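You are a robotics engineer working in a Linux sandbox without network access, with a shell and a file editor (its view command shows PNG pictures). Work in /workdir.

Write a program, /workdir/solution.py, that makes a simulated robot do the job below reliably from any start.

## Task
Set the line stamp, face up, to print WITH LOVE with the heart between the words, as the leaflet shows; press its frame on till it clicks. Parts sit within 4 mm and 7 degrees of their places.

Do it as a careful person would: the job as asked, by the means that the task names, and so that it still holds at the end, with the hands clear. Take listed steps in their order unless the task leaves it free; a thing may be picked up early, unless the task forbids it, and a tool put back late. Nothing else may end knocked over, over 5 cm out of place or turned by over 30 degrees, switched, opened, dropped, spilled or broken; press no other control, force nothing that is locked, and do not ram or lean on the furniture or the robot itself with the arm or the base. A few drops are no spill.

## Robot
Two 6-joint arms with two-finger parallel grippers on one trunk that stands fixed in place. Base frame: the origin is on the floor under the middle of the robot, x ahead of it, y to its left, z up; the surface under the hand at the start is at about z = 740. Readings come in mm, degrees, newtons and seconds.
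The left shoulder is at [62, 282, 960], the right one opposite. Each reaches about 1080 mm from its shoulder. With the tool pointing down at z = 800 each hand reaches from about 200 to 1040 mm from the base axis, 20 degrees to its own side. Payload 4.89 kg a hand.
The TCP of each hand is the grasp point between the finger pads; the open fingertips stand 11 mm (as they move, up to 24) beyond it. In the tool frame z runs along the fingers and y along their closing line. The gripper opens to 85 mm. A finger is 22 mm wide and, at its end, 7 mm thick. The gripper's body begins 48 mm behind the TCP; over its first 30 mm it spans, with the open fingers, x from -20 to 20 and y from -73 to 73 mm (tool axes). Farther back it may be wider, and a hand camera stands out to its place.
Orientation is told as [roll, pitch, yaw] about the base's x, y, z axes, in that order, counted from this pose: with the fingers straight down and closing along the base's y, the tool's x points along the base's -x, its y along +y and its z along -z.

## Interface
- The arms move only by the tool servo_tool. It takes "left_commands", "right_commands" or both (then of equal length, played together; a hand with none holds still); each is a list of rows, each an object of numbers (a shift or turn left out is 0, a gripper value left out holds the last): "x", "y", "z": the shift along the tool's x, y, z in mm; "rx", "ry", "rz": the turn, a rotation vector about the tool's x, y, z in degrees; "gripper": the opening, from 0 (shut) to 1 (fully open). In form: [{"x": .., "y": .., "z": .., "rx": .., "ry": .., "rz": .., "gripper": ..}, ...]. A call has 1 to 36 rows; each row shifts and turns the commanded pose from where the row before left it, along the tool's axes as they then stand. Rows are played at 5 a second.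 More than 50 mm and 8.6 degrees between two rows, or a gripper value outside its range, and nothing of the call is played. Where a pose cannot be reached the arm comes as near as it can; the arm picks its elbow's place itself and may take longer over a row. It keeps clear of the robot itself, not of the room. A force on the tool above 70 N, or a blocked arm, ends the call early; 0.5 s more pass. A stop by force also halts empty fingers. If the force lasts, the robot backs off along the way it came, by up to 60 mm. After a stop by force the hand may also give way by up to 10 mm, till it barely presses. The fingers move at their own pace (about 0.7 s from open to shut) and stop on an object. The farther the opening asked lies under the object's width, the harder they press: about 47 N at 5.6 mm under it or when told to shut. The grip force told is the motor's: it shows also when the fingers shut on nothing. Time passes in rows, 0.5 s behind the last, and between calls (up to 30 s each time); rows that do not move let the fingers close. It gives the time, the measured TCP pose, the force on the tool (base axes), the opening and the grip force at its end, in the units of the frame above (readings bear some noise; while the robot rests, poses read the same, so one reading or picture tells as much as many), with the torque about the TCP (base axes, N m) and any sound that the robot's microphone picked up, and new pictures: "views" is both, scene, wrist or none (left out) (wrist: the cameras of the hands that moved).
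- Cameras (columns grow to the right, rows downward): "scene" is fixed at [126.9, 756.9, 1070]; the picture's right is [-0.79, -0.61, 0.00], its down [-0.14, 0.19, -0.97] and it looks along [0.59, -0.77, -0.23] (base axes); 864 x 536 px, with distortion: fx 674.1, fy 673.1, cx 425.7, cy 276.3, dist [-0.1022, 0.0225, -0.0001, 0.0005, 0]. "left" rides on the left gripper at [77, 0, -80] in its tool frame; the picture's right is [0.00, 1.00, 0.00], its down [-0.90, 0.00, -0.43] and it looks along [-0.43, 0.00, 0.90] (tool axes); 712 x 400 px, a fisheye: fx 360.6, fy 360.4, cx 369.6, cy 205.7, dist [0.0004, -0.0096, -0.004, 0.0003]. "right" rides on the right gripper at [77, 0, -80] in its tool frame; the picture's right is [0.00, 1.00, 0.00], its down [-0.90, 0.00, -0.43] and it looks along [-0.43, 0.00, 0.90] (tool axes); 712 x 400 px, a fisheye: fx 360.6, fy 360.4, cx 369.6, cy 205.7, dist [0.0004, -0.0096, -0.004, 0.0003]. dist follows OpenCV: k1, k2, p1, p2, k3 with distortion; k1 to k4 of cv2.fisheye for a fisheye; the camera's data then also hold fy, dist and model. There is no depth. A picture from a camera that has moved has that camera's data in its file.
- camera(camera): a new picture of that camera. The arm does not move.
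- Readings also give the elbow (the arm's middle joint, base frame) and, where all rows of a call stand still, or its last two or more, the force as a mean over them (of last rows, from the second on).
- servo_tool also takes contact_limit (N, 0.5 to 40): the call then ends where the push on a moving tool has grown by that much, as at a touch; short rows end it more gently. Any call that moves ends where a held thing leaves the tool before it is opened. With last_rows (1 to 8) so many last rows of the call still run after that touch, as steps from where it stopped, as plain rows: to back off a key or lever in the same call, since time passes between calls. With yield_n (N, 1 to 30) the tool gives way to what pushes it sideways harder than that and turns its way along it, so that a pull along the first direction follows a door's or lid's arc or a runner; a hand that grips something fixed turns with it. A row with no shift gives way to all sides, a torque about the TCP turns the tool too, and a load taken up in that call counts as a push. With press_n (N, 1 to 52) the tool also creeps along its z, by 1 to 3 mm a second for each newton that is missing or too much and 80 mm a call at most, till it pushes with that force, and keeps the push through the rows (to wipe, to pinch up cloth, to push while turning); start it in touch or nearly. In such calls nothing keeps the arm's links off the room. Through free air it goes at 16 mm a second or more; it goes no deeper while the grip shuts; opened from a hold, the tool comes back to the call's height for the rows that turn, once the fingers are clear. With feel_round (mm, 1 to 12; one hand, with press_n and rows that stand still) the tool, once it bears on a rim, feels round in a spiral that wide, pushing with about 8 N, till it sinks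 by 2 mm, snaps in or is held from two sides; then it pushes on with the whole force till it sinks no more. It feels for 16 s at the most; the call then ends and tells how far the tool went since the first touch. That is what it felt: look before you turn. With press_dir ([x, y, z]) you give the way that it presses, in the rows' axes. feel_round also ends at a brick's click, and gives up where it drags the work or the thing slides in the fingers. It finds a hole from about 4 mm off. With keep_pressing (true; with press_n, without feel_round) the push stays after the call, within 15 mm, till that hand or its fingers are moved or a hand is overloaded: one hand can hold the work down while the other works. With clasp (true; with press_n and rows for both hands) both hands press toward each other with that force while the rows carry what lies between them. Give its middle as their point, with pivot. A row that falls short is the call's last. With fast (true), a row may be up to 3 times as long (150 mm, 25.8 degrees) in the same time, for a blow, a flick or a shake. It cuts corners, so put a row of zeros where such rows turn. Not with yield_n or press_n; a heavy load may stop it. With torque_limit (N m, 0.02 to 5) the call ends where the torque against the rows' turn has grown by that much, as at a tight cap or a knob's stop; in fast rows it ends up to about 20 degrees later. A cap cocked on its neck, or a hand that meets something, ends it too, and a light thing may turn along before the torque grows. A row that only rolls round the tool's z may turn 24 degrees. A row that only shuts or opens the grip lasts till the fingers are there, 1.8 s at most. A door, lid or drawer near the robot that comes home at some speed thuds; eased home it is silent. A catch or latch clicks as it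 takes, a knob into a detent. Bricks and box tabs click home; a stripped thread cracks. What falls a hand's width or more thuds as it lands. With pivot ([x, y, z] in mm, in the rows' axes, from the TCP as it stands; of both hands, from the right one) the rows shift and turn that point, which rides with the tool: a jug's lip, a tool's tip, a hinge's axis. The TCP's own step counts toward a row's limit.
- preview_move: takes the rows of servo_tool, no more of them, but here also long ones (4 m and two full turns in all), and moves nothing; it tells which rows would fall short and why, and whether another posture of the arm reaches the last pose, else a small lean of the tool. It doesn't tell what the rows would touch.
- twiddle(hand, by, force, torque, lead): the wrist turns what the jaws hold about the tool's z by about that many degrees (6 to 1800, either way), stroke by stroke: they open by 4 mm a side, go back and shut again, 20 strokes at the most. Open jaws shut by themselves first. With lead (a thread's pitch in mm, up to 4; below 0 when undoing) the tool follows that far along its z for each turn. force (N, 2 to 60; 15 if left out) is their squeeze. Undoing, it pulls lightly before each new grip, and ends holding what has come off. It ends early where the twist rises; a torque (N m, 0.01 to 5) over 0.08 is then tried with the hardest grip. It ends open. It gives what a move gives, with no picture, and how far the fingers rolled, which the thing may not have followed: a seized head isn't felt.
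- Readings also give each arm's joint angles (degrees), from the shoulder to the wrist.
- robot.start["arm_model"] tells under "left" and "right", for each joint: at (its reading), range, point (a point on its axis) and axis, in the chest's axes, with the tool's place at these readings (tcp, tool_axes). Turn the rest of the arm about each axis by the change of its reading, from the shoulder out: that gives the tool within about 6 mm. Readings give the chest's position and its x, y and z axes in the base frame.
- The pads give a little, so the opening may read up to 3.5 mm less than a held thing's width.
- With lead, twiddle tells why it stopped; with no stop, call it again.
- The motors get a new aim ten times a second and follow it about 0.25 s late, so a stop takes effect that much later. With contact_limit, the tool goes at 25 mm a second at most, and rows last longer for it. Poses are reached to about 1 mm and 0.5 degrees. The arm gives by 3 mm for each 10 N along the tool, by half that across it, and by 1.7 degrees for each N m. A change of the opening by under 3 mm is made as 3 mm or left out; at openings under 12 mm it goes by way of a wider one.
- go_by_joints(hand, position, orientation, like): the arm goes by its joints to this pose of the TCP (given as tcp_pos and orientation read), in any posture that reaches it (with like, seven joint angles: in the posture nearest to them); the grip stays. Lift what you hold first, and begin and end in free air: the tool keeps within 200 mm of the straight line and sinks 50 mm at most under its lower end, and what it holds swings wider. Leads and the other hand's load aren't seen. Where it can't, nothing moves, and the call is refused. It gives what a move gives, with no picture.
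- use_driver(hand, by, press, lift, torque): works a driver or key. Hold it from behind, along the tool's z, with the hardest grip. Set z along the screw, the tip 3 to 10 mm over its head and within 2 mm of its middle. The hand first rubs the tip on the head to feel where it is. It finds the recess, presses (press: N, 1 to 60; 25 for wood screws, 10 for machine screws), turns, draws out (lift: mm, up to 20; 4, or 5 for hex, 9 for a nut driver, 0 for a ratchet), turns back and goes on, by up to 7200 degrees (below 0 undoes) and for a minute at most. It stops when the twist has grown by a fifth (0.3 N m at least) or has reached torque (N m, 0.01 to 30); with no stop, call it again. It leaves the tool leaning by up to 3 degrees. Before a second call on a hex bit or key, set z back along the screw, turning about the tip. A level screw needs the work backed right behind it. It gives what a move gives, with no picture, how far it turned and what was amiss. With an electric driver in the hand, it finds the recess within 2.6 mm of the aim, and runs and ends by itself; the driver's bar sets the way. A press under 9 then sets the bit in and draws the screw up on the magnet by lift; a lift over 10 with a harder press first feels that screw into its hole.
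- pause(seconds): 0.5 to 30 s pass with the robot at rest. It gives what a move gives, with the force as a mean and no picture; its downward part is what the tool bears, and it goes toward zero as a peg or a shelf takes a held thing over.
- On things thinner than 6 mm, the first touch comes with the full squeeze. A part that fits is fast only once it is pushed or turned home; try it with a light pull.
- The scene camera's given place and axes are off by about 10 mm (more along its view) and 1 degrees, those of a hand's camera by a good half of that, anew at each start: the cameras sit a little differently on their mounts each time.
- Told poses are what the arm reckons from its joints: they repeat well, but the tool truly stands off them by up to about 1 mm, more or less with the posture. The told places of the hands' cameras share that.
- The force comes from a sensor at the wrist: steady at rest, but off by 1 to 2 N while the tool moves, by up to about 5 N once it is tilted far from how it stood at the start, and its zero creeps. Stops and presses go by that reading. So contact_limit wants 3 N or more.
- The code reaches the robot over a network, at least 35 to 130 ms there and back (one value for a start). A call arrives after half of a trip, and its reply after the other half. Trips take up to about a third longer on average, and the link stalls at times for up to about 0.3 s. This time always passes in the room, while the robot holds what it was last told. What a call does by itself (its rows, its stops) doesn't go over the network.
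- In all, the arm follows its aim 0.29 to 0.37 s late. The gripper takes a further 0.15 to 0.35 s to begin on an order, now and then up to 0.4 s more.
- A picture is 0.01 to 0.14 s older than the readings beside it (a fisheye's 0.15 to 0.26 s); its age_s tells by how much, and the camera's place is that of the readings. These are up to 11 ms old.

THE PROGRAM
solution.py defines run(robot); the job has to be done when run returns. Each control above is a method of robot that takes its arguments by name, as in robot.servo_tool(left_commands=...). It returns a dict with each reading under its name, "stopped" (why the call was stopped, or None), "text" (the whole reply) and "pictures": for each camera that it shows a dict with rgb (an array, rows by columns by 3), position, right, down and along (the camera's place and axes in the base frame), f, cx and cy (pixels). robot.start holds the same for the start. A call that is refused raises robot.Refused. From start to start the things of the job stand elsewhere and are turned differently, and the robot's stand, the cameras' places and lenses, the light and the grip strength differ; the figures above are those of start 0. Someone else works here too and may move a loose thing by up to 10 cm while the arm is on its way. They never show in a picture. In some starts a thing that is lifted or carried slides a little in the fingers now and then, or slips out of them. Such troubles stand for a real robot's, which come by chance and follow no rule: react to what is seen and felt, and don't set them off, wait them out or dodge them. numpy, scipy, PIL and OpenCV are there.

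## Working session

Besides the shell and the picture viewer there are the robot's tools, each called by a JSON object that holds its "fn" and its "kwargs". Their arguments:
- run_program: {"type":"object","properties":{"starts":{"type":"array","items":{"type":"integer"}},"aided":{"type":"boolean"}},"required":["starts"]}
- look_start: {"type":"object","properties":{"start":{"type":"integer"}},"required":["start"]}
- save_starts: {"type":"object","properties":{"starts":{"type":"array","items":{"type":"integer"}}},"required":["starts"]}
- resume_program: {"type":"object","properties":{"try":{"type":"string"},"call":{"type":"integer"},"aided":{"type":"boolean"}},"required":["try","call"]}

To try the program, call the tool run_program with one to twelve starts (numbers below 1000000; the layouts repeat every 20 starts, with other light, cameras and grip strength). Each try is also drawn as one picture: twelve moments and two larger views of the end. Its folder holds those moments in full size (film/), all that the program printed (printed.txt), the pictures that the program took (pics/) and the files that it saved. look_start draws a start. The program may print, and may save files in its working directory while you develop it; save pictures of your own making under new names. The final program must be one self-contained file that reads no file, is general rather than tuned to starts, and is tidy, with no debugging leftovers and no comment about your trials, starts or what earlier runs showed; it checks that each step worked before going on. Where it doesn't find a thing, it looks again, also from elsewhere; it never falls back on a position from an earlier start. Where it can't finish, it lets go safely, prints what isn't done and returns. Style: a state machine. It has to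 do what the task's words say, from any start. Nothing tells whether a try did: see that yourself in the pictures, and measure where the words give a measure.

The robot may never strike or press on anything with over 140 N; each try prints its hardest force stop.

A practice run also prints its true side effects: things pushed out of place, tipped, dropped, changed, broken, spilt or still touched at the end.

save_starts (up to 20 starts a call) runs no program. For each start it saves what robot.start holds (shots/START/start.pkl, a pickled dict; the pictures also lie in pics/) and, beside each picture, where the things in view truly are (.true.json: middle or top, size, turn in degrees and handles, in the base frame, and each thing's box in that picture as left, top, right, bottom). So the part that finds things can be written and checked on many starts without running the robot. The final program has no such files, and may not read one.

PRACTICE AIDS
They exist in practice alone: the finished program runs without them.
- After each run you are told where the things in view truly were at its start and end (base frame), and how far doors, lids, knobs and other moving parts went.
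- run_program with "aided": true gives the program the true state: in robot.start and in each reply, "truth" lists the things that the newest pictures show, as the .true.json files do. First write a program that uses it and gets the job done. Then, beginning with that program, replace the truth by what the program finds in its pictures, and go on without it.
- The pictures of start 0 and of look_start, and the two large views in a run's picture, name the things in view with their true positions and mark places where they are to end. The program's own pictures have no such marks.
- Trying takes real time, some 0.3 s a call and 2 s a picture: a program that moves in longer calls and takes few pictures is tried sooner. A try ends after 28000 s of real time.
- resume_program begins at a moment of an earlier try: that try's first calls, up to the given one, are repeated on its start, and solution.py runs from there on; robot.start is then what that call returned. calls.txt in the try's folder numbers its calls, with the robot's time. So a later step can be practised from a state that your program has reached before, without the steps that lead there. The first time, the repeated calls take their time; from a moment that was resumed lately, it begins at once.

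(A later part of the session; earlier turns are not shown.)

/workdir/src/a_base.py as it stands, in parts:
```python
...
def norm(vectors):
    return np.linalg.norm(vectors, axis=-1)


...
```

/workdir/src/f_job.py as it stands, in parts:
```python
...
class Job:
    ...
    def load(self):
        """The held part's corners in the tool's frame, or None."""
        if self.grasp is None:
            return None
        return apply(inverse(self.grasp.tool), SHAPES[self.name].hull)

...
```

```bash
cd /workdir; head -c 1500 runs/041_start62/calls.txt; echo; for s in 60 61 62 63 64; do echo "== $s"; grep -i -n "thud\|left the\|leaves\|slip\|stopp\|click" runs/041_start$s/calls.txt | cut -c1-200 | head -20; done
```

```text
1 1.4 s servo_tool
2 2.3 s servo_tool
3 5.5 s servo_tool
4 7.4 s servo_tool
5 8.2 s servo_tool
6 8.3 s camera
7 10.3 s servo_tool
8 11.2 s servo_tool
9 11.3 s camera
10 13.5 s servo_tool
11 14.3 s servo_tool
12 14.4 s camera
13 16.4 s servo_tool
14 17.3 s servo_tool
15 17.3 s camera
16 20.8 s servo_tool
17 23.0 s servo_tool
18 23.9 s servo_tool
19 23.9 s camera
20 26.0 s servo_tool
21 26.8 s servo_tool
22 26.9 s camera
23 29.1 s servo_tool
24 30.0 s servo_tool
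25 30.0 s camera
26 32.1 s servo_tool
27 32.9 s servo_tool
28 33.0 s camera
29 57.1 s servo_tool
30 57.9 s servo_tool
31 58.0 s camera
32 67.0 s servo_tool
33 67.9 s servo_tool
34 68.0 s camera
35 71.0 s servo_tool
36 71.8 s servo_tool
37 71.9 s camera
38 75.8 s servo_tool
39 76.6 s servo_tool
40 76.7 s camera
41 80.1 s servo_tool
42 80.9 s servo_tool
43 81.0 s camera
44 85.5 s servo_tool
45 86.3 s servo_tool
46 86.4 s camera
47 89.6 s servo_tool
48 90.5 s servo_tool
49 90.5 s camera
50 93.2 s servo_tool
51 94.1 s servo_tool
52 94.1 s camera
53 96.8 s servo_tool
54 97.6 s servo_tool
55 97.7 s camera
56 109.8 s servo_tool
57 110.7 s servo_tool
58 110.8 s camera
59 116.4 s servo_tool
60 117.3 s servo_tool
61 117.3 s camera
62 127.2 s servo_tool
63 128.0 s servo_tool
64 128.1 s camera
65 135.0 s servo_tool
66 135.8 s servo_tool
67 135.9 s camera
68 144.4 s servo_tool
69 145.3 s servo_tool
70 145.3 s camera
71 152.8 s servo_tool
72 153.7 s servo_tool
73 153.7 s camera
74 163.7 s servo_tool
75 164.6 s servo_tool
76 164.6 s c
== 60
== 61
== 62
== 63
== 64
```

```bash
cd /workdir; mkdir -p w/bak8; cp src/* w/bak8/ 2>/dev/null; cp solution.py w/bak8/solution_9of10.py; ls runs/042_start66/pics | wc -l; ls runs/042_start66/pics | sed -n '1,400p' | tr '\n' ' ' | cut -c1-3000
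```

```text
464
000_left.json 000_left.png 000_right.json 000_right.png 000_scene.json 000_scene.png 007_left.json 007_left.png 011_left.json 011_left.png 014_left.json 014_left.png 018_left.json 018_left.png 023_right.json 023_right.png 026_right.json 026_right.png 030_right.json 030_right.png 033_right.json 033_right.png 039_left.json 039_left.png 043_left.json 043_left.png 046_left.json 046_left.png 050_left.json 050_left.png 054_left.json 054_left.png 058_left.json 058_left.png 062_left.json 062_left.png 066_left.json 066_left.png 070_left.json 070_left.png 074_left.json 074_left.png 078_left.json 078_left.png 082_left.json 082_left.png 086_left.json 086_left.png 090_left.json 090_left.png 094_left.json 094_left.png 097_left.json 097_left.png 1003_left.json 1003_left.png 100_left.json 100_left.png 1015_left.json 1015_left.png 1018_left.json 1018_left.png 1021_left.json 1021_left.png 1024_left.json 1024_left.png 1027_left.json 1027_left.png 1033_left.json 1033_left.png 1036_left.json 1036_left.png 1040_left.json 1040_left.png 104_left.json 104_left.png 1051_left.json 1051_left.png 1054_left.json 1054_left.png 1057_left.json 1057_left.png 1061_left.json 1061_left.png 1064_left.json 1064_left.png 1070_left.json 1070_left.png 1073_left.json 1073_left.png 1077_left.json 1077_left.png 1087_left.json 1087_left.png 108_right.json 108_right.png 1096_left.json 1096_left.png 1099_left.json 1099_left.png 1103_left.json 1103_left.png 112_right.json 112_right.png 115_right.json 115_right.png 118_right.json 118_right.png 123_left.json 123_left.png 127_left.json 127_left.png 133_left.json 133_left.png 137_left.json 137_left.png 141_left.json 141_left.png 152_left.json 152_left.png 155_left.json 155_left.png 162_left.json 162_left.png 165_left.json 165_left.png 170_left.json 170_left.png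 180_left.json 180_left.png 183_left.json 183_left.png 189_left.json 189_left.png 193_left.json 193_left.png 197_left.json 197_left.png 211_left.json 211_left.png 214_left.json 214_left.png 221_left.json 221_left.png 224_left.json 224_left.png 229_left.json 229_left.png 239_left.json 239_left.png 243_left.json 243_left.png 249_left.json 249_left.png 252_left.json 252_left.png 257_left.json 257_left.png 268_left.json 268_left.png 272_left.json 272_left.png 278_left.json 278_left.png 281_left.json 281_left.png 286_left.json 286_left.png 299_left.json 299_left.png 303_left.json 303_left.png 309_left.json 309_left.png 312_left.json 312_left.png 316_left.json 316_left.png 328_left.json 328_left.png 331_left.json 331_left.png 338_left.json 338_left.png 341_left.json 341_left.png 345_left.json 345_left.png 359_left.json 359_left.png 362_left.json 362_left.png 368_left.json 368_left.png 372_left.json 372_left.png 376_left.json 376_left.png 387_left.json 387_left.png 390_left.json 390_left.png 394_left.json 394_left.png 397_left.json 397_left.png 400_left.json 400_left.png 406_left.json 406_left.png 409_left.json 409_left.png 413_left.json 413_left.png 424_left.json 424_left.png 427_left.json 427_left
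```

```bash
cd /workdir; cat src/f_job.py
```

```text
# -------------------------------------------------------------------- the job

OVERVIEW = [(520, 360), (740, 360), (740, 140), (520, 100)]
OVERVIEW_HEIGHT = 1060.0
NARROW, PRESSING = NECK_DEPTH + SPREAD, 28.0
DEPTH, PLAY = RIM_HEIGHT - FLOOR_HEIGHT, CHANNEL[0] - sum(WIDTHS.values())
GAP, TOUCH = 3.0, 5.0
ASIDE = (0.0, 0.0, 0.5, -0.5, 1.0, -1.0)
PUSHES = (12, 20, 30, 40, 50)
OFFERS_PER_GRASP = 3


class GiveUp(Exception):
    """The job cannot be finished."""


class Setback(Exception):
    """A move did not go as planned; the job goes on from what is then seen and felt."""


class Job:
    """The state machine. Each state does one step, checks it and returns the next state."""

    def __init__(self, robot):
        self.robot = robot
        self.hands = [Hand(robot, name) for name in ("left", "right")]
        self.hand = self.world = None
        self.spots, self.doubts, self.refuted = [], [], np.eye(4)
        self.name = self.plan = self.grasp = self.origin = self.place = None
        self.tries, self.offers = Counter(), 0

    def run(self):
        state = self.survey
        try:
            while state is not None:
                try:
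                    state = state()
                except Setback:
                    state = self.recover
        except Exception as reason:  # whatever stops the job, the hands must let go safely
            left = ORDER[len(self.world.row):] if self.world else ORDER
            print(f"Not done ({reason}). Still to be set: {', '.join([*left, 'frame'])}.")
        self.wind_up()

    def wind_up(self):
        """Puts down what is still held and takes the hands away."""
        if self.grasp is not None:
            with contextlib.suppress(Setback, self.robot.Refused):
                self.put_down()
        if self.grasp is not None:
            with contextlib.suppress(Setback, self.robot.Refused):
                self.stand(raised(self.held_pose(), TABLE - self.held_pose()[2, 3]))
        with contextlib.suppress(Setback, self.robot.Refused):
            self.park()

    # ---- shared steps

    def count(self, what, limit):
        """Counts a try and returns how many went before it."""
        self.tries[what] += 1
        if self.tries[what] > limit:
            raise GiveUp(f"{what}: no success in {limit} tries")
        return self.tries[what] - 1

    def enough(self, score):
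        """The score that a fit needs; a part fetched again and again may just lie in deep shade."""
        return score if self.tries[f"fetching {self.name}"] < 3 else score - 0.12

    def due(self):
        """The part that the leaflet asks for next."""
        return [*ORDER, "frame"][len(self.world.row)]

    def load(self):
        """The held part's corners in the tool's frame, or None."""
        if self.grasp is None:
            return None
        return apply(inverse(self.grasp.tool), SHAPES[self.name].hull)

    def held_pose(self):
        return self.hand.pose @ inverse(self.grasp.tool)

    def holds(self):
        return self.hand.holds(self.grasp)

    def travel(self, hand, goal, opening=None):
        """Brings a hand to a pose, after the other one has made room."""
        if hand is not self.hand:
            self.park()
            self.hand = hand
        if self.world is None:
            poses = hand.glide(hand.pose, goal)
        else:
            poses = self.world.route(hand, goal, max(opening or 0, hand.opening), self.load())
        stopped = poses is None or hand.follow(poses, opening, still=1)["stopped"]
        if stopped or not near(hand.pose, goal, 6, 3):
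            if self.world is not None and (self.grasp is None or self.holds()):
                self.world.failed.append((hand, goal))
            raise Setback

    def park(self):
        if self.hand is not None and not near(self.hand.pose, self.hand.rest, 20, 10):
            self.travel(self.hand, self.hand.rest)

    def look(self, target, opening=NARROW, **wishes):
        """A view of a point, or None where no hand gets one."""
        choice = self.world.viewpoint(self.hand, target, opening, **wishes)
        if choice is None:
            return None
        self.travel(*choice, opening)
        return self.hand.picture()

    def bring(self, pose, step, limit=TOUCH, leeway=0.6):
        """Moves the held part toward a pose, gently; tells whether it touched something.

        A turn under `leeway` is left out, since small turns unsettle the arm.
        """
        goal, held = pose @ self.grasp.tool, self.held_pose()
        if near(held, pose, angle=leeway):
            goal = shift(*(pose - held)[:3, 3]) @ self.hand.pose
        reply = self.hand.move(goal, step, contact_limit=limit)
        if not self.holds():
            raise Setback
        return bool(reply["stopped"])

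    def line_up(self, place, heights, leeway=0.6):
        """Steps down through `heights` till the held part hangs right over a place.

        The arm overshoots small corrections, so each step makes only half of one.
        """
        for height in heights:
            miss = (self.held_pose() - place)[:3, 3]
            if near(self.held_pose(), raised(place, miss[2]), 0.3, leeway):
                break
            left_over = miss[:2] / 2 * (norm(miss[:2]) < 1.2)
            self.bring(shift(*left_over, height) @ place, 3, leeway=leeway)

    def stand(self, place):
        """Lowers the held part till it bears, and lets it go; returns its pose."""
        if not self.bring(raised(place, 5), 3):
            self.bring(raised(place, -4), 1, 4)
        return self.let_go()

    def let_go(self):
        """Releases the held part; returns where it was left."""
        pose, grasp, self.grasp = self.held_pose(), self.grasp, None
        self.hand.release(grasp)
        return pose

    def see_held(self, view):
        """Updates the grasp from a view; tells whether the part still sits as it did.

        One view hardly tells a block's shift along the line of sight from a tilt. So it
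        is taken to have slid along the fingers, unless a tilt fits clearly better.
        """
        if not self.holds():
            raise Setback
        shape, pose, pads = SHAPES[self.name], self.held_pose(), view.tool @ shift(z=15)
        slack = SLID_OR_TILTED if shape is FRAME else SLID
        options = dict(reaches=(4, 3, 2, 2), others=self.world.parts(), axes=view.tool)
        found = fit([view], shape, pose, slack, **options)
        if found.score < GOOD:
            poses = [pads @ shift(z=z) @ turn(y=angle) @ inverse(pads) @ pose
                     for z, angle in itertools.product((0, 3, 6, 9), (0, -10, 10, -20, 20))]
            other = best_fit([view], shape, poses[1:], slack, **options)
            found = other if other.score > found.score + 0.1 else found
        if found.score < self.enough(POOR):
            return False
        self.grasp = self.grasp._replace(tool=inverse(found.pose) @ view.tool)
        return near(found.pose, pose, 2.5, 2)

    def see_mount(self, view):
        held = [] if self.grasp is None else [(self.held_pose(), SHAPES[self.name].boxes)]
        return self.world.refit_mount([view], self.world.mount, NUDGED, held)

    # ---- finding things

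    def overview(self):
        """Views of the whole bench from both hands, each time from other places."""
        round_ = self.count("finding all parts", 16)
        offset = np.array([-25 * (round_ % 3), 40 * ((round_ + 1) % 3 - 1)])
        if self.hand is None:
            for hand in self.hands:
                rise = max(0, OVERVIEW_HEIGHT - hand.pose[2, 3])
                hand.move(raised(hand.pose, rise), opening=FULL_OPENING)
            self.hand = self.hands[1]
        views = []
        for hand, (x, y) in itertools.product(self.hands, OVERVIEW + offset):
            self.travel(hand, upright((x, y * hand.side, OVERVIEW_HEIGHT), 0, (0, 8)), FULL_OPENING)
            views.append(hand.picture())
        return views

    def survey(self):
        """Finds the mount, the frame, and the spots where blocks may be.

        The spots of known blocks come last: another block may have fallen right beside one.
        """
        views = self.overview()
        if self.world is None and calibrate(views):
            bench = Bench(views)
            self.world = World(self.hands, bench) if bench.rest is not None else None
        world = self.world
        if world is None or not world.find_frame(views) or not world.find_mount(views):
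            return self.survey
        self.spots = list(world.bench.find_blocks(views, world.mount))
        self.spots += [world.spot_at(apply(world.mount, (x, 0, 0))) for x in range(-75, 76, 50)]
        for name in BLOCKS.keys() & world.loose:
            middle = apply(world.loose[name], BLOCKS[name].middle)
            self.spots.sort(key=lambda spot: norm(spot - middle) < 18)
            if norm(self.spots[-1] - middle) >= 18 and not world.on_mount(name):
                del world.loose[name]
        return self.identify

    def missing(self):
        """The blocks whose place is not known."""
        return [name for name in ORDER if name not in self.world.row | self.world.loose]

    def identify(self):
        """Reads the block at the next spot; the spot is in doubt if no missing one stands there."""
        world, missing = self.world, self.missing()
        if len(self.doubts) >= len(missing) or not self.spots:
            return self.puzzle
        spot = self.spots.pop(0)
        view = self.look(spot)
        if view is None:
            return self.identify
        found = read_block([view], world, spot, 13, ORDER[len(world.row):], UPRIGHT)
        score, name, pose = found[0] if found else (0.0, None, None)
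        if score > GOOD and slope(pose[:3, 2]) < 1 and not near(pose, self.refuted, 5, 10):
            world.loose[name] = pose
        if self.missing() == missing:
            self.doubts.append((spot, view))
        return self.identify

    def puzzle(self):
        """Makes out a block that leans or lies, from two sides, as one of those still missing."""
        world, names = self.world, self.missing()
        if not names:
            self.spots, self.doubts = [], []
        if not self.doubts:
            return self.identify if self.spots else self.choose
        spot, view = self.doubts.pop(0)
        found = read_block([view], world, spot, 35, names, ON_A_FACE + ASLANT)
        if not found or found[0].score < POOR:
            return self.puzzle
        _, name, pose = found[0]
        spot = apply(pose, BLOCKS[name].middle)
        second = self.look(spot, toward=UP + pose[:3, 2], unlike=view.eye)
        if second is not None:
            found = read_block([view, second], world, spot, 10, names, ON_A_FACE + ASLANT)
        if found and found[0].score > FAIR:
            world.loose[found[0].name] = found[0].pose
        return self.puzzle

    def lost(self, pose):
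        """Forgets where the part in work is; it is sought first where it was last."""
        self.world.loose.pop(self.name, None)
        self.spots = [] if self.name == "frame" else [self.world.spot_at(pose[:3, 3])]
        return self.identify

    def seek_mount(self):
        """Looks round, with the part in hand, for a mount that may not be where it was."""
        world, views = self.world, []
        for x, y in (10, 0), (-60, 0), (0, 90), (0, -90), (80, 0):
            tool = upright(world.mount[:3, 3] + (x, y, 150), 0)
            if world.airspace().allow(self.hand, [tool], self.hand.opening):
                self.travel(self.hand, tool)
                views.append(self.hand.picture())
                if world.find_mount(views):
                    break
        return self.inspect

    # ---- fetching a part

    def choose(self):
        """Goes on with the next part in the leaflet's order, once it is known where that is."""
        if self.missing() or "frame" not in self.world.loose:
            return self.survey
        return self.check_row if self.due() == "frame" else self.devise

    def devise(self):
        """Plans how to grasp the part that is due, or another one that is in its way.

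        Poses where a move failed get another chance only when no others are left.
        """
        world, due = self.world, self.due()
        self.count(f"fetching {due}", 20)
        others = [name for name in ORDER if name in world.loose and name != due]
        crowding = [name for name in others if near(world.loose[name], world.loose[due], 70)]
        for self.name in [*filter(world.on_mount, reversed(others)), due, *crowding]:
            self.plan = world.plan(self.name, self.hand, self.name == due)
            if self.plan is not None:
                return self.approach
        if not world.failed:
            raise GiveUp(f"no way to grasp {due}")
        world.failed.clear()
        return self.devise

    def approach(self):
        """Hovers over the part and looks whether it still lies as it did."""
        world, (hand, grasp) = self.world, self.plan
        known = world.loose[self.name]
        self.travel(hand, backed_off(known @ grasp.tool), grasp.opening)
        view, others = hand.picture(), world.parts([self.name])
        if self.name == "frame":
            found = best_fit([view], FRAME, abreast(known), FLAT, others=others)
        else:
            found = fit_block([view], world, self.name, known, others)
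        if found.score < self.enough(FAIR):
            self.refuted = known
            return self.lost(known)
        world.loose[self.name] = found.pose
        return self.pick if near(found.pose, known, 5, 6) else self.devise

    def pick(self):
        """Goes down round the part, shuts the fingers and lifts."""
        (hand, grasp), shape = self.plan, SHAPES[self.name]
        self.origin = self.place = self.world.loose[self.name]
        tool = self.origin @ grasp.tool
        hand.move(tool @ shift(z=-HOVER + 8))
        touched = hand.move(tool, 4, contact_limit=TOUCH + 2)["stopped"]
        if touched and not near(hand.pose, tool, 1.5, 2):
            hand.move(backed_off(tool), 12)
            self.world.failed.append((hand, tool))
            return self.lost(self.origin)
        hand.grip(grasp.width - SQUEEZE)
        self.grasp = clamped(grasp, inverse(self.origin) @ hand.pose)
        self.offers = 0
        del self.world.loose[self.name]
        if self.holds():
            lowest = apply(self.origin, shape.hull)[:, 2].min()
            hand.move(raised(hand.pose, CEILING + 4 - lowest), 12)
        return self.inspect

    def inspect(self):
        """Looks how the part sits in the fingers, and picks the place to bring it to."""
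        world, hand = self.world, self.hand
        seen = self.see_held(hand.picture()) or self.see_held(hand.picture())
        if seen and needs_turning(self.name, self.grasp):
            return self.turn_over
        if not seen or self.name != self.due() or self.offers == OFFERS_PER_GRASP:
            return self.put_down
        for pose in variants(self.name, self.held_pose()):
            grasp = self.grasp._replace(tool=inverse(pose) @ hand.pose)
            place = world.setting_place(hand, self.name, grasp)
            if place is not None and can_set(self.name, grasp):
                self.grasp, self.place = grasp, place
                return self.carry
        return self.put_down

    def put_down(self):
        """Stands the part on a free spot, to be taken anew."""
        place = self.world.staging_place(self.hand, self.name, self.grasp)
        place = self.origin if place is None else place
        self.travel(self.hand, raised(place, 36) @ self.grasp.tool)
        return self.lost(self.stand(place))

    def turn_over(self):
        """Passes a frame that fell on its face or edge to the other hand, face up."""
        self.count("turning the frame over", 4)
        giver, other = sorted(self.hands, key=lambda hand: hand is not self.hand)
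        meeting = self.world.handover(giver, other, self.grasp)
        if meeting is None:
            return self.put_down
        given, grasp = meeting
        self.travel(giver, given)
        self.see_held(giver.picture())
        tool = self.held_pose() @ grasp.tool
        other.move(backed_off(backed_off(tool)), opening=grasp.opening)
        other.move(tool, 4, contact_limit=TOUCH + 2)
        other.grip(grasp.width - SQUEEZE)
        if other.holds(grasp):
            (self.hand, self.grasp), (other, grasp) = (other, grasp), (giver, self.grasp)
        other.release(grasp)
        other.move(other.rest)
        return self.inspect

    def recover(self):
        """After a slip or a stopped move: goes on with what the fingers hold, or seeks it."""
        self.count("getting over slips and stopped moves", 40)
        if self.grasp is None:
            return self.survey if self.world is None else self.identify
        if self.holds():
            return self.inspect
        return self.lost(self.let_go())

    # ---- setting a block

    def aim(self):
        """Where the held part is to go down; a block goes down a little short of the one before."""
        if self.name == "frame":
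            return self.world.like(self.place, self.world.slot("frame"))
        return self.world.slot(self.name, GAP + self.world.loose_end())

    def height(self):
        """How far the held part hangs over its place."""
        return (self.held_pose() - self.aim())[2, 3]

    def carry(self):
        """Brings the part over its place and looks at both together."""
        self.offers += 1
        self.travel(self.hand, raised(self.aim(), 32) @ self.grasp.tool)
        view = self.hand.picture()
        if not self.see_held(view):
            return self.inspect
        return self.lower if self.see_mount(view) else self.seek_mount

    def lower(self):
        """Lowers the part till it hangs just over where it has to fit, and looks again."""
        frame = self.name == "frame"
        for height in (28, 22 if frame else DEPTH + 6):
            if self.height() > height - 2 and self.bring(raised(self.aim(), height), 3):
                return self.withdraw
        view = self.hand.picture()
        if not (self.see_held(view) and self.see_mount(view)):
            return self.withdraw
        return self.fit_frame if frame else self.insert

    def withdraw(self):
        """Lifts a part that did not go in; from the second time on, doubts the mount's place."""
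        self.hand.move(raised(self.hand.pose, 32 - self.height()), 4)
        return self.inspect if self.offers == 1 else self.seek_mount

    def insert(self):
        """Feels the block down to the channel's floor; after landing on the rim, tries aside."""
        slot, place = self.world.slot(self.name), self.aim()
        aside = ASIDE[self.count(f"fitting {self.name} in", 4 * len(ASIDE)) % len(ASIDE)]
        if self.name == ORDER[-1]:
            self.bring(slot @ shift(1, 0, DEPTH + 6), 1)
            place = slot @ shift(x=(inverse(slot) @ self.held_pose())[0, 3] - PLAY / 2)
        self.line_up(place @ shift(y=aside), DEPTH + np.arange(5, 1, -1))
        self.bring(raised(self.held_pose(), -4 - self.height()), 1, 4)
        if self.height() < DEPTH / 2:
            return self.seat
        self.hand.move(raised(self.hand.pose, 8), 4)
        return self.withdraw if aside == ASIDE[-1] else self.lower

    def seat(self):
        """Slides the block up to the one before, and lets it go."""
        standing = self.held_pose()
        if self.name != ORDER[-1]:
            gap = (inverse(standing) @ self.world.slot(self.name))[0, 3]
            self.bring(raised(standing, 1.2), 2)
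            self.bring(standing @ shift(gap + 1, 0, 1.2), 1)
            self.bring(raised(self.held_pose(), -1.2), 1, 4)
        self.let_go()
        return self.check_block

    def check_block(self):
        """Looks whether the block stands on the channel's floor, in its place."""
        world = self.world
        world.row = {name: shift(*SLOTS[name]) for name in [*world.row, self.name]}
        self.hand.move(self.hand.pose @ shift(x=20))
        view = self.hand.picture()
        self.see_mount(view)
        if world.refit_block(view, self.name):
            return self.choose
        del world.row[self.name]
        return self.lost(world.slot(self.name))

    def check_row(self):
        """Reads the whole row; a block that two views miss is set again, with those after it."""
        world, unseen, eye = self.world, ORDER, None
        for _ in range(2):
            view = self.look(apply(world.mount, SET_MOUNT.middle), distance=200.0, unlike=eye)
            if view is None or not self.see_mount(view):
                return self.survey
            unseen, eye = [name for name in unseen if not world.refit_block(view, name)], view.eye
            if not unseen:
                return self.devise
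        for self.name in reversed(ORDER[ORDER.index(unseen[0]):]):
            world.loose[self.name] = world.mount @ world.row.pop(self.name)
        return self.lost(world.loose[self.name])

    # ---- putting the frame on

    def fit_frame(self):
        """Lines the frame up and lowers it; where it lands on a block or the rim, feels round."""
        self.line_up(self.aim(), range(21, 15, -1), leeway=0.35)
        self.hand.snapped = False
        self.bring(raised(self.held_pose(), -3 - self.height()), 1, 4)
        for _ in range(2):
            if self.height() > SKIRT_HEIGHT - 2:
                self.hand.follow([], still=3, press_n=5, feel_round=2)
        if not self.holds():
            raise Setback
        if self.height() > SKIRT_HEIGHT - 2:
            return self.withdraw
        self.world.loose["frame"] = self.let_go()
        return self.press

    def press(self):
        """Presses on both of the frame's rails with the fingertips, harder till it clicks."""
        hand = self.hand
        along = (0, -45, 45)[self.count("pressing the frame on", 6) % 3]
        if not self.see_frame_on(5, 3):
            return self.choose
        tool = self.aim() @ upright((along, 0, FRAME_HEIGHT + fingertip(PRESSING)), 0)
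        self.travel(hand, raised(tool, 20), PRESSING)
        hand.move(raised(tool, 6), 4, contact_limit=TOUCH)
        hand.move(raised(tool, -3), 1, contact_limit=TOUCH)
        for force in PUSHES:
            hand.follow([], still=8, press_n=force)
            if hand.snapped:
                break
        hand.move(backed_off(tool), 4, opening=PRESSING + 4)
        return self.finish if hand.snapped else self.press

    def see_frame_on(self, distance, angle):
        """Tells whether the frame is seen this near to its place on the mount."""
        world, view = self.world, self.hand.picture()
        self.see_mount(view)
        others = world.parts(["frame"])
        found = best_fit([view], FRAME, abreast(self.aim()), ON_MOUNT, others=others)
        if found.score < FAIR:
            world.loose.pop("frame", None)
            return False
        world.loose["frame"] = found.pose
        return near(found.pose, self.aim(), distance, angle)

    def finish(self):
        """Looks whether the frame has stayed down."""
        if not self.see_frame_on(2, 1.5):
            self.hand.snapped = False
            return self.press
        print("The stamp is set and its frame has clicked on.")
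        return None


def run(robot):
    Job(robot).run()
```

View /workdir/runs/042_start66/film.png

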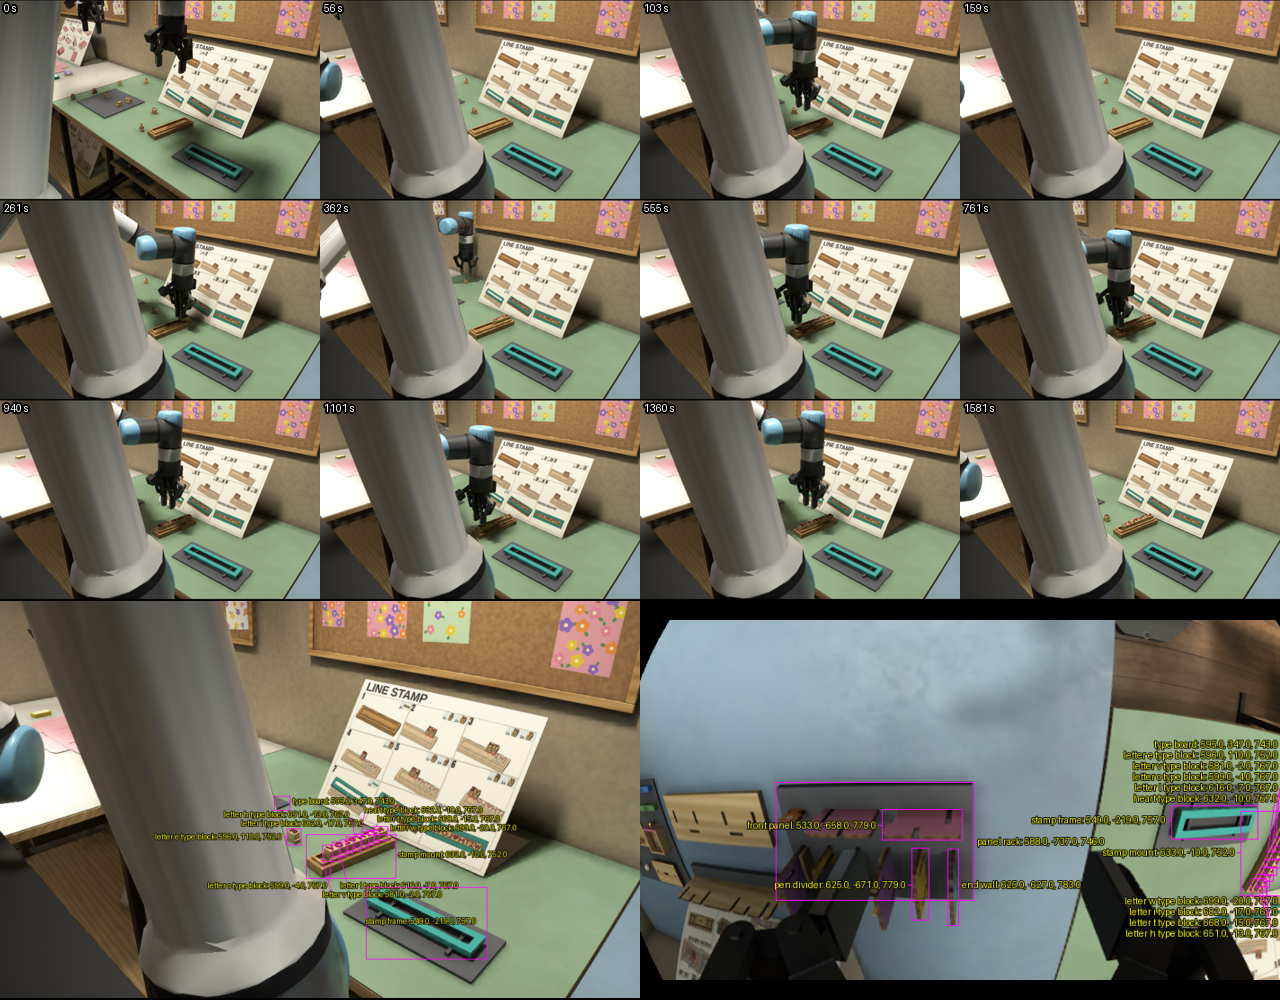

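```bash
cd /workdir; cat src/d_hand.py; cat w/replay.py; cat w/resume.py; cat w/build.sh; ls w src; cat runs/042_start66/pics/424_left.json
```

```text
# ---------------------------------------------------------------------- hands

DOWN = turn(y=180)
ROW_SHIFT, ROW_TURN, ROWS_PER_CALL = 40.0, 8.0, 36
ROLL_LIMIT, LEAN_LIMIT, STRETCH_MARGIN = 168.0, 73.0, 10.0


def upright(position, yaw, lean=(0.0, 0.0)):
    """A tool pose: pointing down, turned by yaw, then leant about the base's x and y."""
    return shift(*position) @ turn(*lean) @ turn(z=yaw) @ DOWN


def yaw_and_lean(tool):
    axis = np.cross([0, 0, -1], tool[:3, 2])
    lean = axis[:2] / (norm(axis) + 1e-9) * slope(-tool[:3, 2])
    return heading((turn(*-lean) @ tool @ DOWN)[:3, 0]), lean


def hand_spheres(opening):
    """Rows of x, y, z and radius that cover the hand and its wrist."""
    half, tip = opening / 2, fingertip(opening)
    side = [(x, half + y, tip - z, 0) for x in np.linspace(-11, 11, 5)
            for y, z in ((0, 0), (7, 0), (0, 8), (13, 6), (0, 16), (13, 16), (0, 26), (13, 26))]
    side += [(0, half + 8, tip - 40, 15), (0, half + 18, tip - 52, 16), (0, 53, -68, 21)]
    body = [(0, 0, -68, 26), (0, 0, -115, 42), (0, 0, -150, 42), (0, 0, -195, 46),
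            (0, 0, -242, 58), (-38, 0, -98, 27), (55, 0, -106, 12), (78, 0, -94, 22)]
    return np.vstack([side, np.multiply(side, [1, -1, 1, 1]), body])


class Hand:
    """One arm: its readings, what it reaches, and its moves."""

    def __init__(self, robot, name):
        self.robot, self.name = robot, name
        self.side = 1 if name == "left" else -1
        self.snapped = False
        self.read(robot.start)
        self.camera = self._told_camera(robot.start["pictures"][name])
        self.mat_colour = None
        self.rest = upright((430, 600 * self.side, 1020), 0)
        model = robot.start["arm_model"][name]
        base, shoulder, _, elbow, bend, wrist, flange = np.array(model["point"])
        across, forward, down = np.array(model["axis"])[[1, 5, 6]]
        self.base = base + robot.start["chest position"]
        self.offset = (wrist - base) @ across
        self.span = sum(norm(np.cross(link, across)) for link in (elbow - shoulder, bend - elbow))
        self.wrist_link = abs((flange - wrist) @ forward)
        self.hand_length = abs((wrist - model["tcp"]) @ down)

    def _told_camera(self, picture):
        axes = np.transpose([picture[key] for key in ("right", "down", "along")])
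        camera = shift(*picture["position"])
        camera[:3, :3] = Rotation.from_matrix(axes).as_matrix()
        return inverse(self.pose) @ camera

    def read(self, reply):
        angles = reply[f"{self.name}_orientation"]
        self.pose = shift(*reply[f"{self.name}_tcp_pos"])
        self.pose[:3, :3] = Rotation.from_euler("xyz", angles, degrees=True).as_matrix()
        self.pose = self.pose @ DOWN
        self.opening = reply[f"{self.name}_opening"]
        self.squeeze = reply[f"{self.name}_grasp_force"]
        self.snapped |= any(sound in str(reply.get("heard")) for sound in ("snap", "click"))

    def holds(self, grasp):
        return self.squeeze > 8 and self.opening > grasp.width - SQUEEZE + 1

    def posture(self, tool):
        """The arm's heading, the last joint's roll and the wrist's bend for a tool pose."""
        wrist = tool[:3, 3] - self.hand_length * tool[:3, 2]
        arm = wrist - self.base
        swing = np.arctan2(arm[1], arm[0]) - np.arcsin(self.offset / max(norm(arm[:2]), 150))
        across = np.array([-np.sin(swing), np.cos(swing), 0.0])
        forward = np.cross(tool[:3, 2], across)
        forward /= norm(forward) + 1e-9
        roll = np.degrees(np.arctan2(-forward @ tool[:3, 1], -forward @ tool[:3, 0]))
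        bend = wrist - self.wrist_link * forward - self.offset * across
        return np.degrees(swing), roll, bend

    def reaches(self, tool):
        _, roll, bend = self.posture(tool)
        return (abs(roll) < ROLL_LIMIT and slope(-tool[:3, 2]) < LEAN_LIMIT
                and 220 < norm(bend - self.base) < self.span - STRETCH_MARGIN)

    def spheres(self, tool, opening, load=None):
        """Centres and radii that cover the arm's end and the corners of its load."""
        local = hand_spheres(opening)
        if load is not None:
            local = np.vstack([local, np.c_[load, np.zeros(len(load))]])
        bend = self.posture(tool)[2]
        wrist = tool[:3, 3] - self.hand_length * tool[:3, 2]
        return (np.vstack([apply(tool, local[:, :3]), bend, (bend + wrist) / 2]),
                np.r_[local[:, 3], 60, 65])

    def glide(self, start, goal, step=ROW_SHIFT):
        """Poses on a straight line, turning the way that the last joint allows."""
        (yaw, lean), (last_yaw, last_lean) = yaw_and_lean(start), yaw_and_lean(goal)
        by_joints = sum(self.posture(goal)[:2]) - sum(self.posture(start)[:2])
        spin = by_joints + wrap(last_yaw - yaw - by_joints)
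        way = goal[:3, 3] - start[:3, 3]
        rows = max(norm(way) / step, (abs(spin) + norm(last_lean - lean)) / ROW_TURN)
        count = int(np.ceil(rows - 1e-6))
        return [upright(start[:3, 3] + t * way, yaw + t * spin, lean + t * (last_lean - lean))
                for t in np.arange(1, count + 1) / count]

    def follow(self, poses, opening=None, still=0, **limits):
        """Plays one row for each pose, then `still` rows; stops where a call is stopped."""
        rows = []
        for before, after in itertools.pairwise([self.pose, *poses]):
            step = inverse(before) @ after
            values = np.r_[step[:3, 3], rotation_vector(step)].tolist()
            rows.append(dict(zip(("x", "y", "z", "rx", "ry", "rz"), values)))
        rows += [{} for _ in range(still if rows else max(still, 1))]
        if opening is not None:
            rows[0]["gripper"] = float(np.clip(opening / FULL_OPENING, 0, 1))
        for first in range(0, len(rows), ROWS_PER_CALL):
            commands = {f"{self.name}_commands": rows[first:first + ROWS_PER_CALL]}
            reply = self.robot.servo_tool(**commands, **limits)
            self.read(reply)
            if reply["stopped"]:
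                break
        return reply

    def move(self, goal, step=ROW_SHIFT, **options):
        return self.follow(self.glide(self.pose, goal, step), **options)

    def grip(self, opening):
        return self.follow([], opening, still=4)

    def release(self, grasp):
        """Opens the fingers a little and draws them back."""
        self.grip(grasp.opening)
        self.move(backed_off(self.pose), 12)

    def picture(self):
        """A picture taken once the arm has settled."""
        self.follow([], still=1)
        return View(self.robot.camera(camera=self.name)["pictures"][self.name], self)
import sys,os,glob,json,pickle
run,start=sys.argv[1],int(sys.argv[2])
os.makedirs('/tmp/replay',exist_ok=True); os.chdir('/tmp/replay')
src=open(f'/workdir/runs/{run}/solution.py').read() if len(sys.argv)<4 else ''.join(open(f).read() for f in sorted(glob.glob('/workdir/src/[a-y]_*.py')))
_run_name=run
exec(compile(src+open('/workdir/w/devlog.py').read(),'sol','exec'),globals())
class Replay:
    class Refused(Exception): pass
    def __init__(s):
        s.start=pickle.load(open(f'/workdir/shots/{start}/start.pkl','rb'))
        s.calls=[l.split()[-1] for l in open(f'/workdir/runs/{_run_name}/calls.txt') if l[0].isdigit()]
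        s.pics=[f for f in sorted(glob.glob(f'/workdir/runs/{_run_name}/pics/*.png')) if '/000_' not in f]
        s.i=0; s.h={n:Hand(s,n) for n in('left','right')}
    def pic(s):
        j=json.load(open(s.pics[0][:-3]+'json')); j['rgb']=cv2.imread(s.pics[0])[:,:,::-1].copy(); return j
    def servo_tool(s,**k):
        s.i+=1; n='left' if 'left_commands' in k else 'right'; h=s.h[n]
        for r in k[n+'_commands']:
            h.pose=h.pose@shift(*[r.get(a,0) for a in 'xyz'])@turn(*[r.get(a,0) for a in('rx','ry','rz')])
            if 'gripper' in r:
                o=r['gripper']*85; grip=_LOG['state']=='pick'
                h.opening,h.squeeze=(o+5.4,20) if grip else (o,0)
        if sys._getframe(3).f_code.co_name=='picture':
            if not s.pics: raise SystemExit('out of pictures')
            j=s.pic(); T=shift(*j['position']); T[:3,:3]=Rotation.from_matrix(np.transpose([j[a] for a in('right','down','along')])).as_matrix()
            T=T@inverse(h.camera)
            if not near(T,h.pose,8,4): _log('   DIVERGED',_p(T),_p(h.pose),s.pics[0][-14:])
            h.pose=T
        return {n+'_tcp_pos':h.pose[:3,3].tolist(),n+'_orientation':Rotation.from_matrix((h.pose@DOWN)[:3,:3]).as_euler('xyz',degrees=True).tolist(),n+'_opening':h.opening,n+'_grasp_force':h.squeeze,n+'_wrist_force':[0,0,0],'stopped':None,'t':s.i}
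    def camera(s,camera):
        s.i+=1; j=s.pic(); s.pics.pop(0); return {'pictures':{camera:j}}
_route=World.route
def _r(self,hand,goal,opening,load=None):
    R=_route(self,hand,goal,opening,load)
    if R is None:
        _log('   NOROUTE',hand.name,_p(hand.pose),_p(goal))
        pickle.dump(dict(name=hand.name,pose=hand.pose,goal=goal,opening=opening,load=load,world=dict(mount=self.mount,loose=self.loose,row=self.row,bench=self.bench.__dict__)),open('/workdir/w/noroute.pkl','wb'))
    return R
World.route=_r
Job(Replay()).run()

# ---- dev only: rebuilds a Job from a logged view
import glob as _glob
def resumed(robot, folder, number, start):
    real = robot.start
    class Proxy:
        def __getattr__(s, k): return getattr(robot, k)
    proxy = Proxy(); proxy.start = _pickle.load(open(f"/workdir/shots/{start % 20}/start.pkl", "rb")); proxy.Refused = robot.Refused
    job = Job(proxy); _LOG["job"] = job
    reply = robot.pause(seconds=0.5)
    hands = {h.name: h for h in job.hands}
    for n in range(1, number + 1):
        d = _pickle.load(open(f"/workdir/runs/{folder}/v{n:03d}.pkl", "rb"))
        h = hands[d["name"]]; h.camera, h.mat_colour = d["camera"], d["mat"]
    for hand in job.hands: hand.read(reply)
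    w = d["world"]; b = Bench.__new__(Bench); b.__dict__ = w["bench"]
    job.world = World(job.hands, b); job.world.mount = w["mount"]; job.world.loose, job.world.row = w["loose"], w["row"]
    job.hand, job.name, job.grasp = h, d["part"], d["grasp"] and Grasp(*d["grasp"])
    if job.grasp: job.place = job.held_pose(); job.origin = job.held_pose()
    return job

def go_on(job, state):
    job.survey, real = (lambda: (setattr(job, "survey", real), state)[1]), job.survey
    job.run()
cd /workdir; cat src/[a-y]_*.py w/devlog.py "$@" > solution.py; python -c "import ast;ast.parse(open('/workdir/solution.py').read())"
src:
a_base.py
b_view.py
c_find.py
d_hand.py
e_plan.py
f_job.py

w:
a.png
all.py
b.png
bak1
bak2
bak3
bak4
bak5
bak6
bak7
bak8
bench0.pkl
bench1.pkl
bench10.pkl
bench11.pkl
bench12.pkl
bench13.pkl
bench14.pkl
bench15.pkl
bench16.pkl
bench17.pkl
bench18.pkl
bench19.pkl
bench2.pkl
bench3.pkl
bench4.pkl
bench5.pkl
bench6.pkl
bench7.pkl
bench8.pkl
bench9.pkl
build.sh
cam0.pkl
cam1.pkl
cam10.pkl
cam11.pkl
cam12.pkl
cam13.pkl
cam14.pkl
cam15.pkl
cam16.pkl
cam17.pkl
cam18.pkl
cam19.pkl
cam2.pkl
cam3.pkl
cam4.pkl
cam5.pkl
cam6.pkl
cam7.pkl
cam8.pkl
cam9.pkl
cases.pkl
cases.py
cfg.py
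collect.py
dev.py
devlog.py
drop.py
dump.py
ed.py
exp1.py
fake.py
fdrop.py
geo.py
held.py
idx.pkl
mc.py
mc0.txt
mc1.txt
mcfail1172.pkl
mcfail1185.pkl
mcfail1195.pkl
mcfail2069.pkl
mcfail2201.pkl
mini.py
mont.py
moved.py
o0.txt
o1.txt
only_id.py
oth_new.txt
oth_old.txt
r27.py
replay.py
resume.py
scores.py
servo_test.py
slips.py
spotcache.pkl
sum.py
t1.py
t10.py
t11.py
t12.py
t13.py
t14.py
t15.py
t16.py
t17.py
t18.py
t2.py
t20.py
t21.py
t22.py
t23.py
t24.py
t25.py
t26.py
t27.py
t28.py
t3.py
t30.py
t31.py
t32.py
t33.py
t34.py
t35.py
t36.py
t37.py
t38.py
t39.py
t4.py
t40.py
t41.py
t42.py
t43.py
t44.py
t45.py
t46.py
t47.py
t48.py
t49.py
t5.py
t50.py
t6.py
t7.py
t8.py
t9.py
up_new.txt
up_old.txt
worlds.pkl
{"position": [454.3, 23.1, 905.9], "right": [0.1797, 0.9838, 0.0002], "down": [0.8881, -0.1624, 0.43], "along": [0.423, -0.0771, -0.9029], "f": 360.6, "cx": 369.6, "cy": 205.7, "fy": 360.4, "dist": [0.0004, -0.0096, -0.004, 0.0003], "model": "fisheye", "age_s": 0.235}
```

```bash
cd /workdir; python - <<'E'
import json,glob,numpy as np,re
fs=sorted(glob.glob('runs/042_start66/pics/*_left.json'),key=lambda f:int(re.findall(r'(\d+)_left',f)[0]))
for f in fs:
    n=int(re.findall(r'(\d+)_left',f)[0])
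    if n<380: continue
    if n>640: break
    d=json.load(open(f))
    p=np.array(d['position']);r=np.array(d['right']);dn=np.array(d['down']);a=np.array(d['along'])
    # tool axes
    z=0.9*a-0.43*dn; z/=np.linalg.norm(z); y=r; x=np.cross(y,z)
    tcp=p-77*x+80*z
    print(n,np.round(tcp,1),'yaw',round(np.degrees(np.arctan2(x[1],x[0])),1),'z',np.round(z,3))
E
```

```text
387 [529.1   9.4 825.6] yaw 169.8 z [-0.002 -0.002 -1.   ]
390 [658.4  -3.3 886.8] yaw 180.0 z [-0.004 -0.001 -1.   ]
394 [622.8 -17.9 873.8] yaw -60.1 z [ 0.003 -0.002 -1.   ]
397 [597.4   9.  858.3] yaw -179.6 z [-0.002  0.005 -1.   ]
400 [549.3   6.7 826.6] yaw 169.7 z [-0.002 -0.007 -1.   ]
406 [548.9   6.  823.9] yaw 169.1 z [-0.002  0.    -1.   ]
409 [547.1   5.3 823.6] yaw 169.7 z [-0.002  0.001 -1.   ]
413 [546.7   6.6 806.8] yaw 169.7 z [-0.002  0.001 -1.   ]
424 [530.    9.3 825.8] yaw 169.6 z [-0.001  0.    -1.   ]
427 [659.   -2.9 886.9] yaw -179.9 z [-0.004  0.001 -1.   ]
430 [623.8 -17.8 874.3] yaw -60.0 z [-0.002 -0.    -1.   ]
433 [596.9   8.8 858.3] yaw -179.8 z [ 0.001 -0.005 -1.   ]
436 [549.3   5.3 825.6] yaw 169.8 z [-0.001 -0.005 -1.   ]
443 [549.7   5.6 824. ] yaw 168.8 z [-0.004 -0.008 -1.   ]
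446 [547.7   6.1 823. ] yaw 169.8 z [ 0.002 -0.002 -1.   ]
450 [547.4   6.7 806.3] yaw 169.8 z [ 0.002 -0.002 -1.   ]
460 [547.8   5.4 805.9] yaw 169.8 z [ 0.002 -0.002 -1.   ]
472 [530.9   8.9 826.5] yaw 169.8 z [ 0.002 -0.002 -1.   ]
475 [660.4  -4.  885.9] yaw -180.0 z [-0.004  0.003 -1.   ]
478 [624.2 -19.6 874.8] yaw -60.1 z [-0.    -0.004 -1.   ]
481 [599.4   8.1 858.4] yaw -179.7 z [-0.004 -0.005 -1.   ]
484 [549.4   4.8 826.5] yaw 169.1 z [ 0.002  0.001 -1.   ]
490 [549.4   4.8 823.6] yaw 169.7 z [-0.006  0.006 -1.   ]
494 [547.4   5.4 821.7] yaw 170.2 z [-0.006 -0.006 -1.   ]
498 [547.7   5.5 804. ] yaw 170.2 z [-0.006 -0.006 -1.   ]
507 [548.1   5.4 804.9] yaw 170.2 z [-0.006 -0.006 -1.   ]
517 [550.7   3.2 822.8] yaw 170.2 z [-0.005 -0.006 -1.   ]
520 [548.3   5.  821.7] yaw 170.7 z [-0.006 -0.006 -1.   ]
524 [549.    4.2 804.5] yaw 170.6 z [-0.006 -0.006 -1.   ]
536 [531.6   7.3 825.2] yaw 170.6 z [-0.005 -0.005 -1.   ]
539 [662.5  -4.9 886.8] yaw -179.9 z [-0.005  0.003 -1.   ]
542 [626.3 -18.8 874.3] yaw -60.1 z [ 0.001 -0.004 -1.   ]
545 [599.6   6.8 857.2] yaw -179.9 z [ 0.001 -0.006 -1.   ]
548 [551.6   4.4 826.5] yaw 170.8 z [-0.005  0.    -1.   ]
555 [551.4   4.5 823.8] yaw 170.3 z [ 0.001 -0.005 -1.   ]
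558 [550.6   3.7 822.7] yaw 170.3 z [ 0.007  0.    -1.   ]
562 [549.8   4.3 805.6] yaw 170.3 z [ 0.007  0.    -1.   ]
573 [532.1   7.5 825.5] yaw 170.3 z [ 0.007  0.001 -1.   ]
576 [662.5  -5.4 886.1] yaw 179.9 z [-0.008  0.002 -1.   ]
579 [625.7 -19.6 874.6] yaw -60.1 z [-0.004 -0.004 -1.   ]
582 [601.3   6.3 858.4] yaw -179.7 z [ 0.005 -0.004 -1.   ]
586 [552.    4.  826.6] yaw 170.0 z [-0.001  0.001 -1.   ]
592 [551.8   3.9 823.3] yaw 170.0 z [-0.001  0.001 -1.   ]
595 [549.7   4.6 822.3] yaw 170.5 z [-0.001  0.002 -1.   ]
599 [549.8   3.7 805.1] yaw 170.5 z [-0.001  0.002 -1.   ]
609 [532.8   8.1 825. ] yaw 170.5 z [-0.001  0.002 -1.   ]
612 [663.1  -4.3 887.7] yaw 179.8 z [-0.005 -0.008 -1.   ]
615 [627.1 -20.2 874.3] yaw -59.9 z [ 0.005 -0.003 -1.   ]
619 [601.    7.9 858.7] yaw -179.8 z [-0.005 -0.005 -1.   ]
622 [553.6   4.4 825.4] yaw 170.2 z [ 0.003  0.001 -1.   ]
628 [552.8   4.4 823.1] yaw 169.7 z [-0.003 -0.005 -1.   ]
631 [550.6   4.5 822.4] yaw 170.2 z [-0.004 -0.005 -1.   ]
635 [551.    5.2 805.4] yaw 170.2 z [-0.004 -0.005 -1.   ]
```

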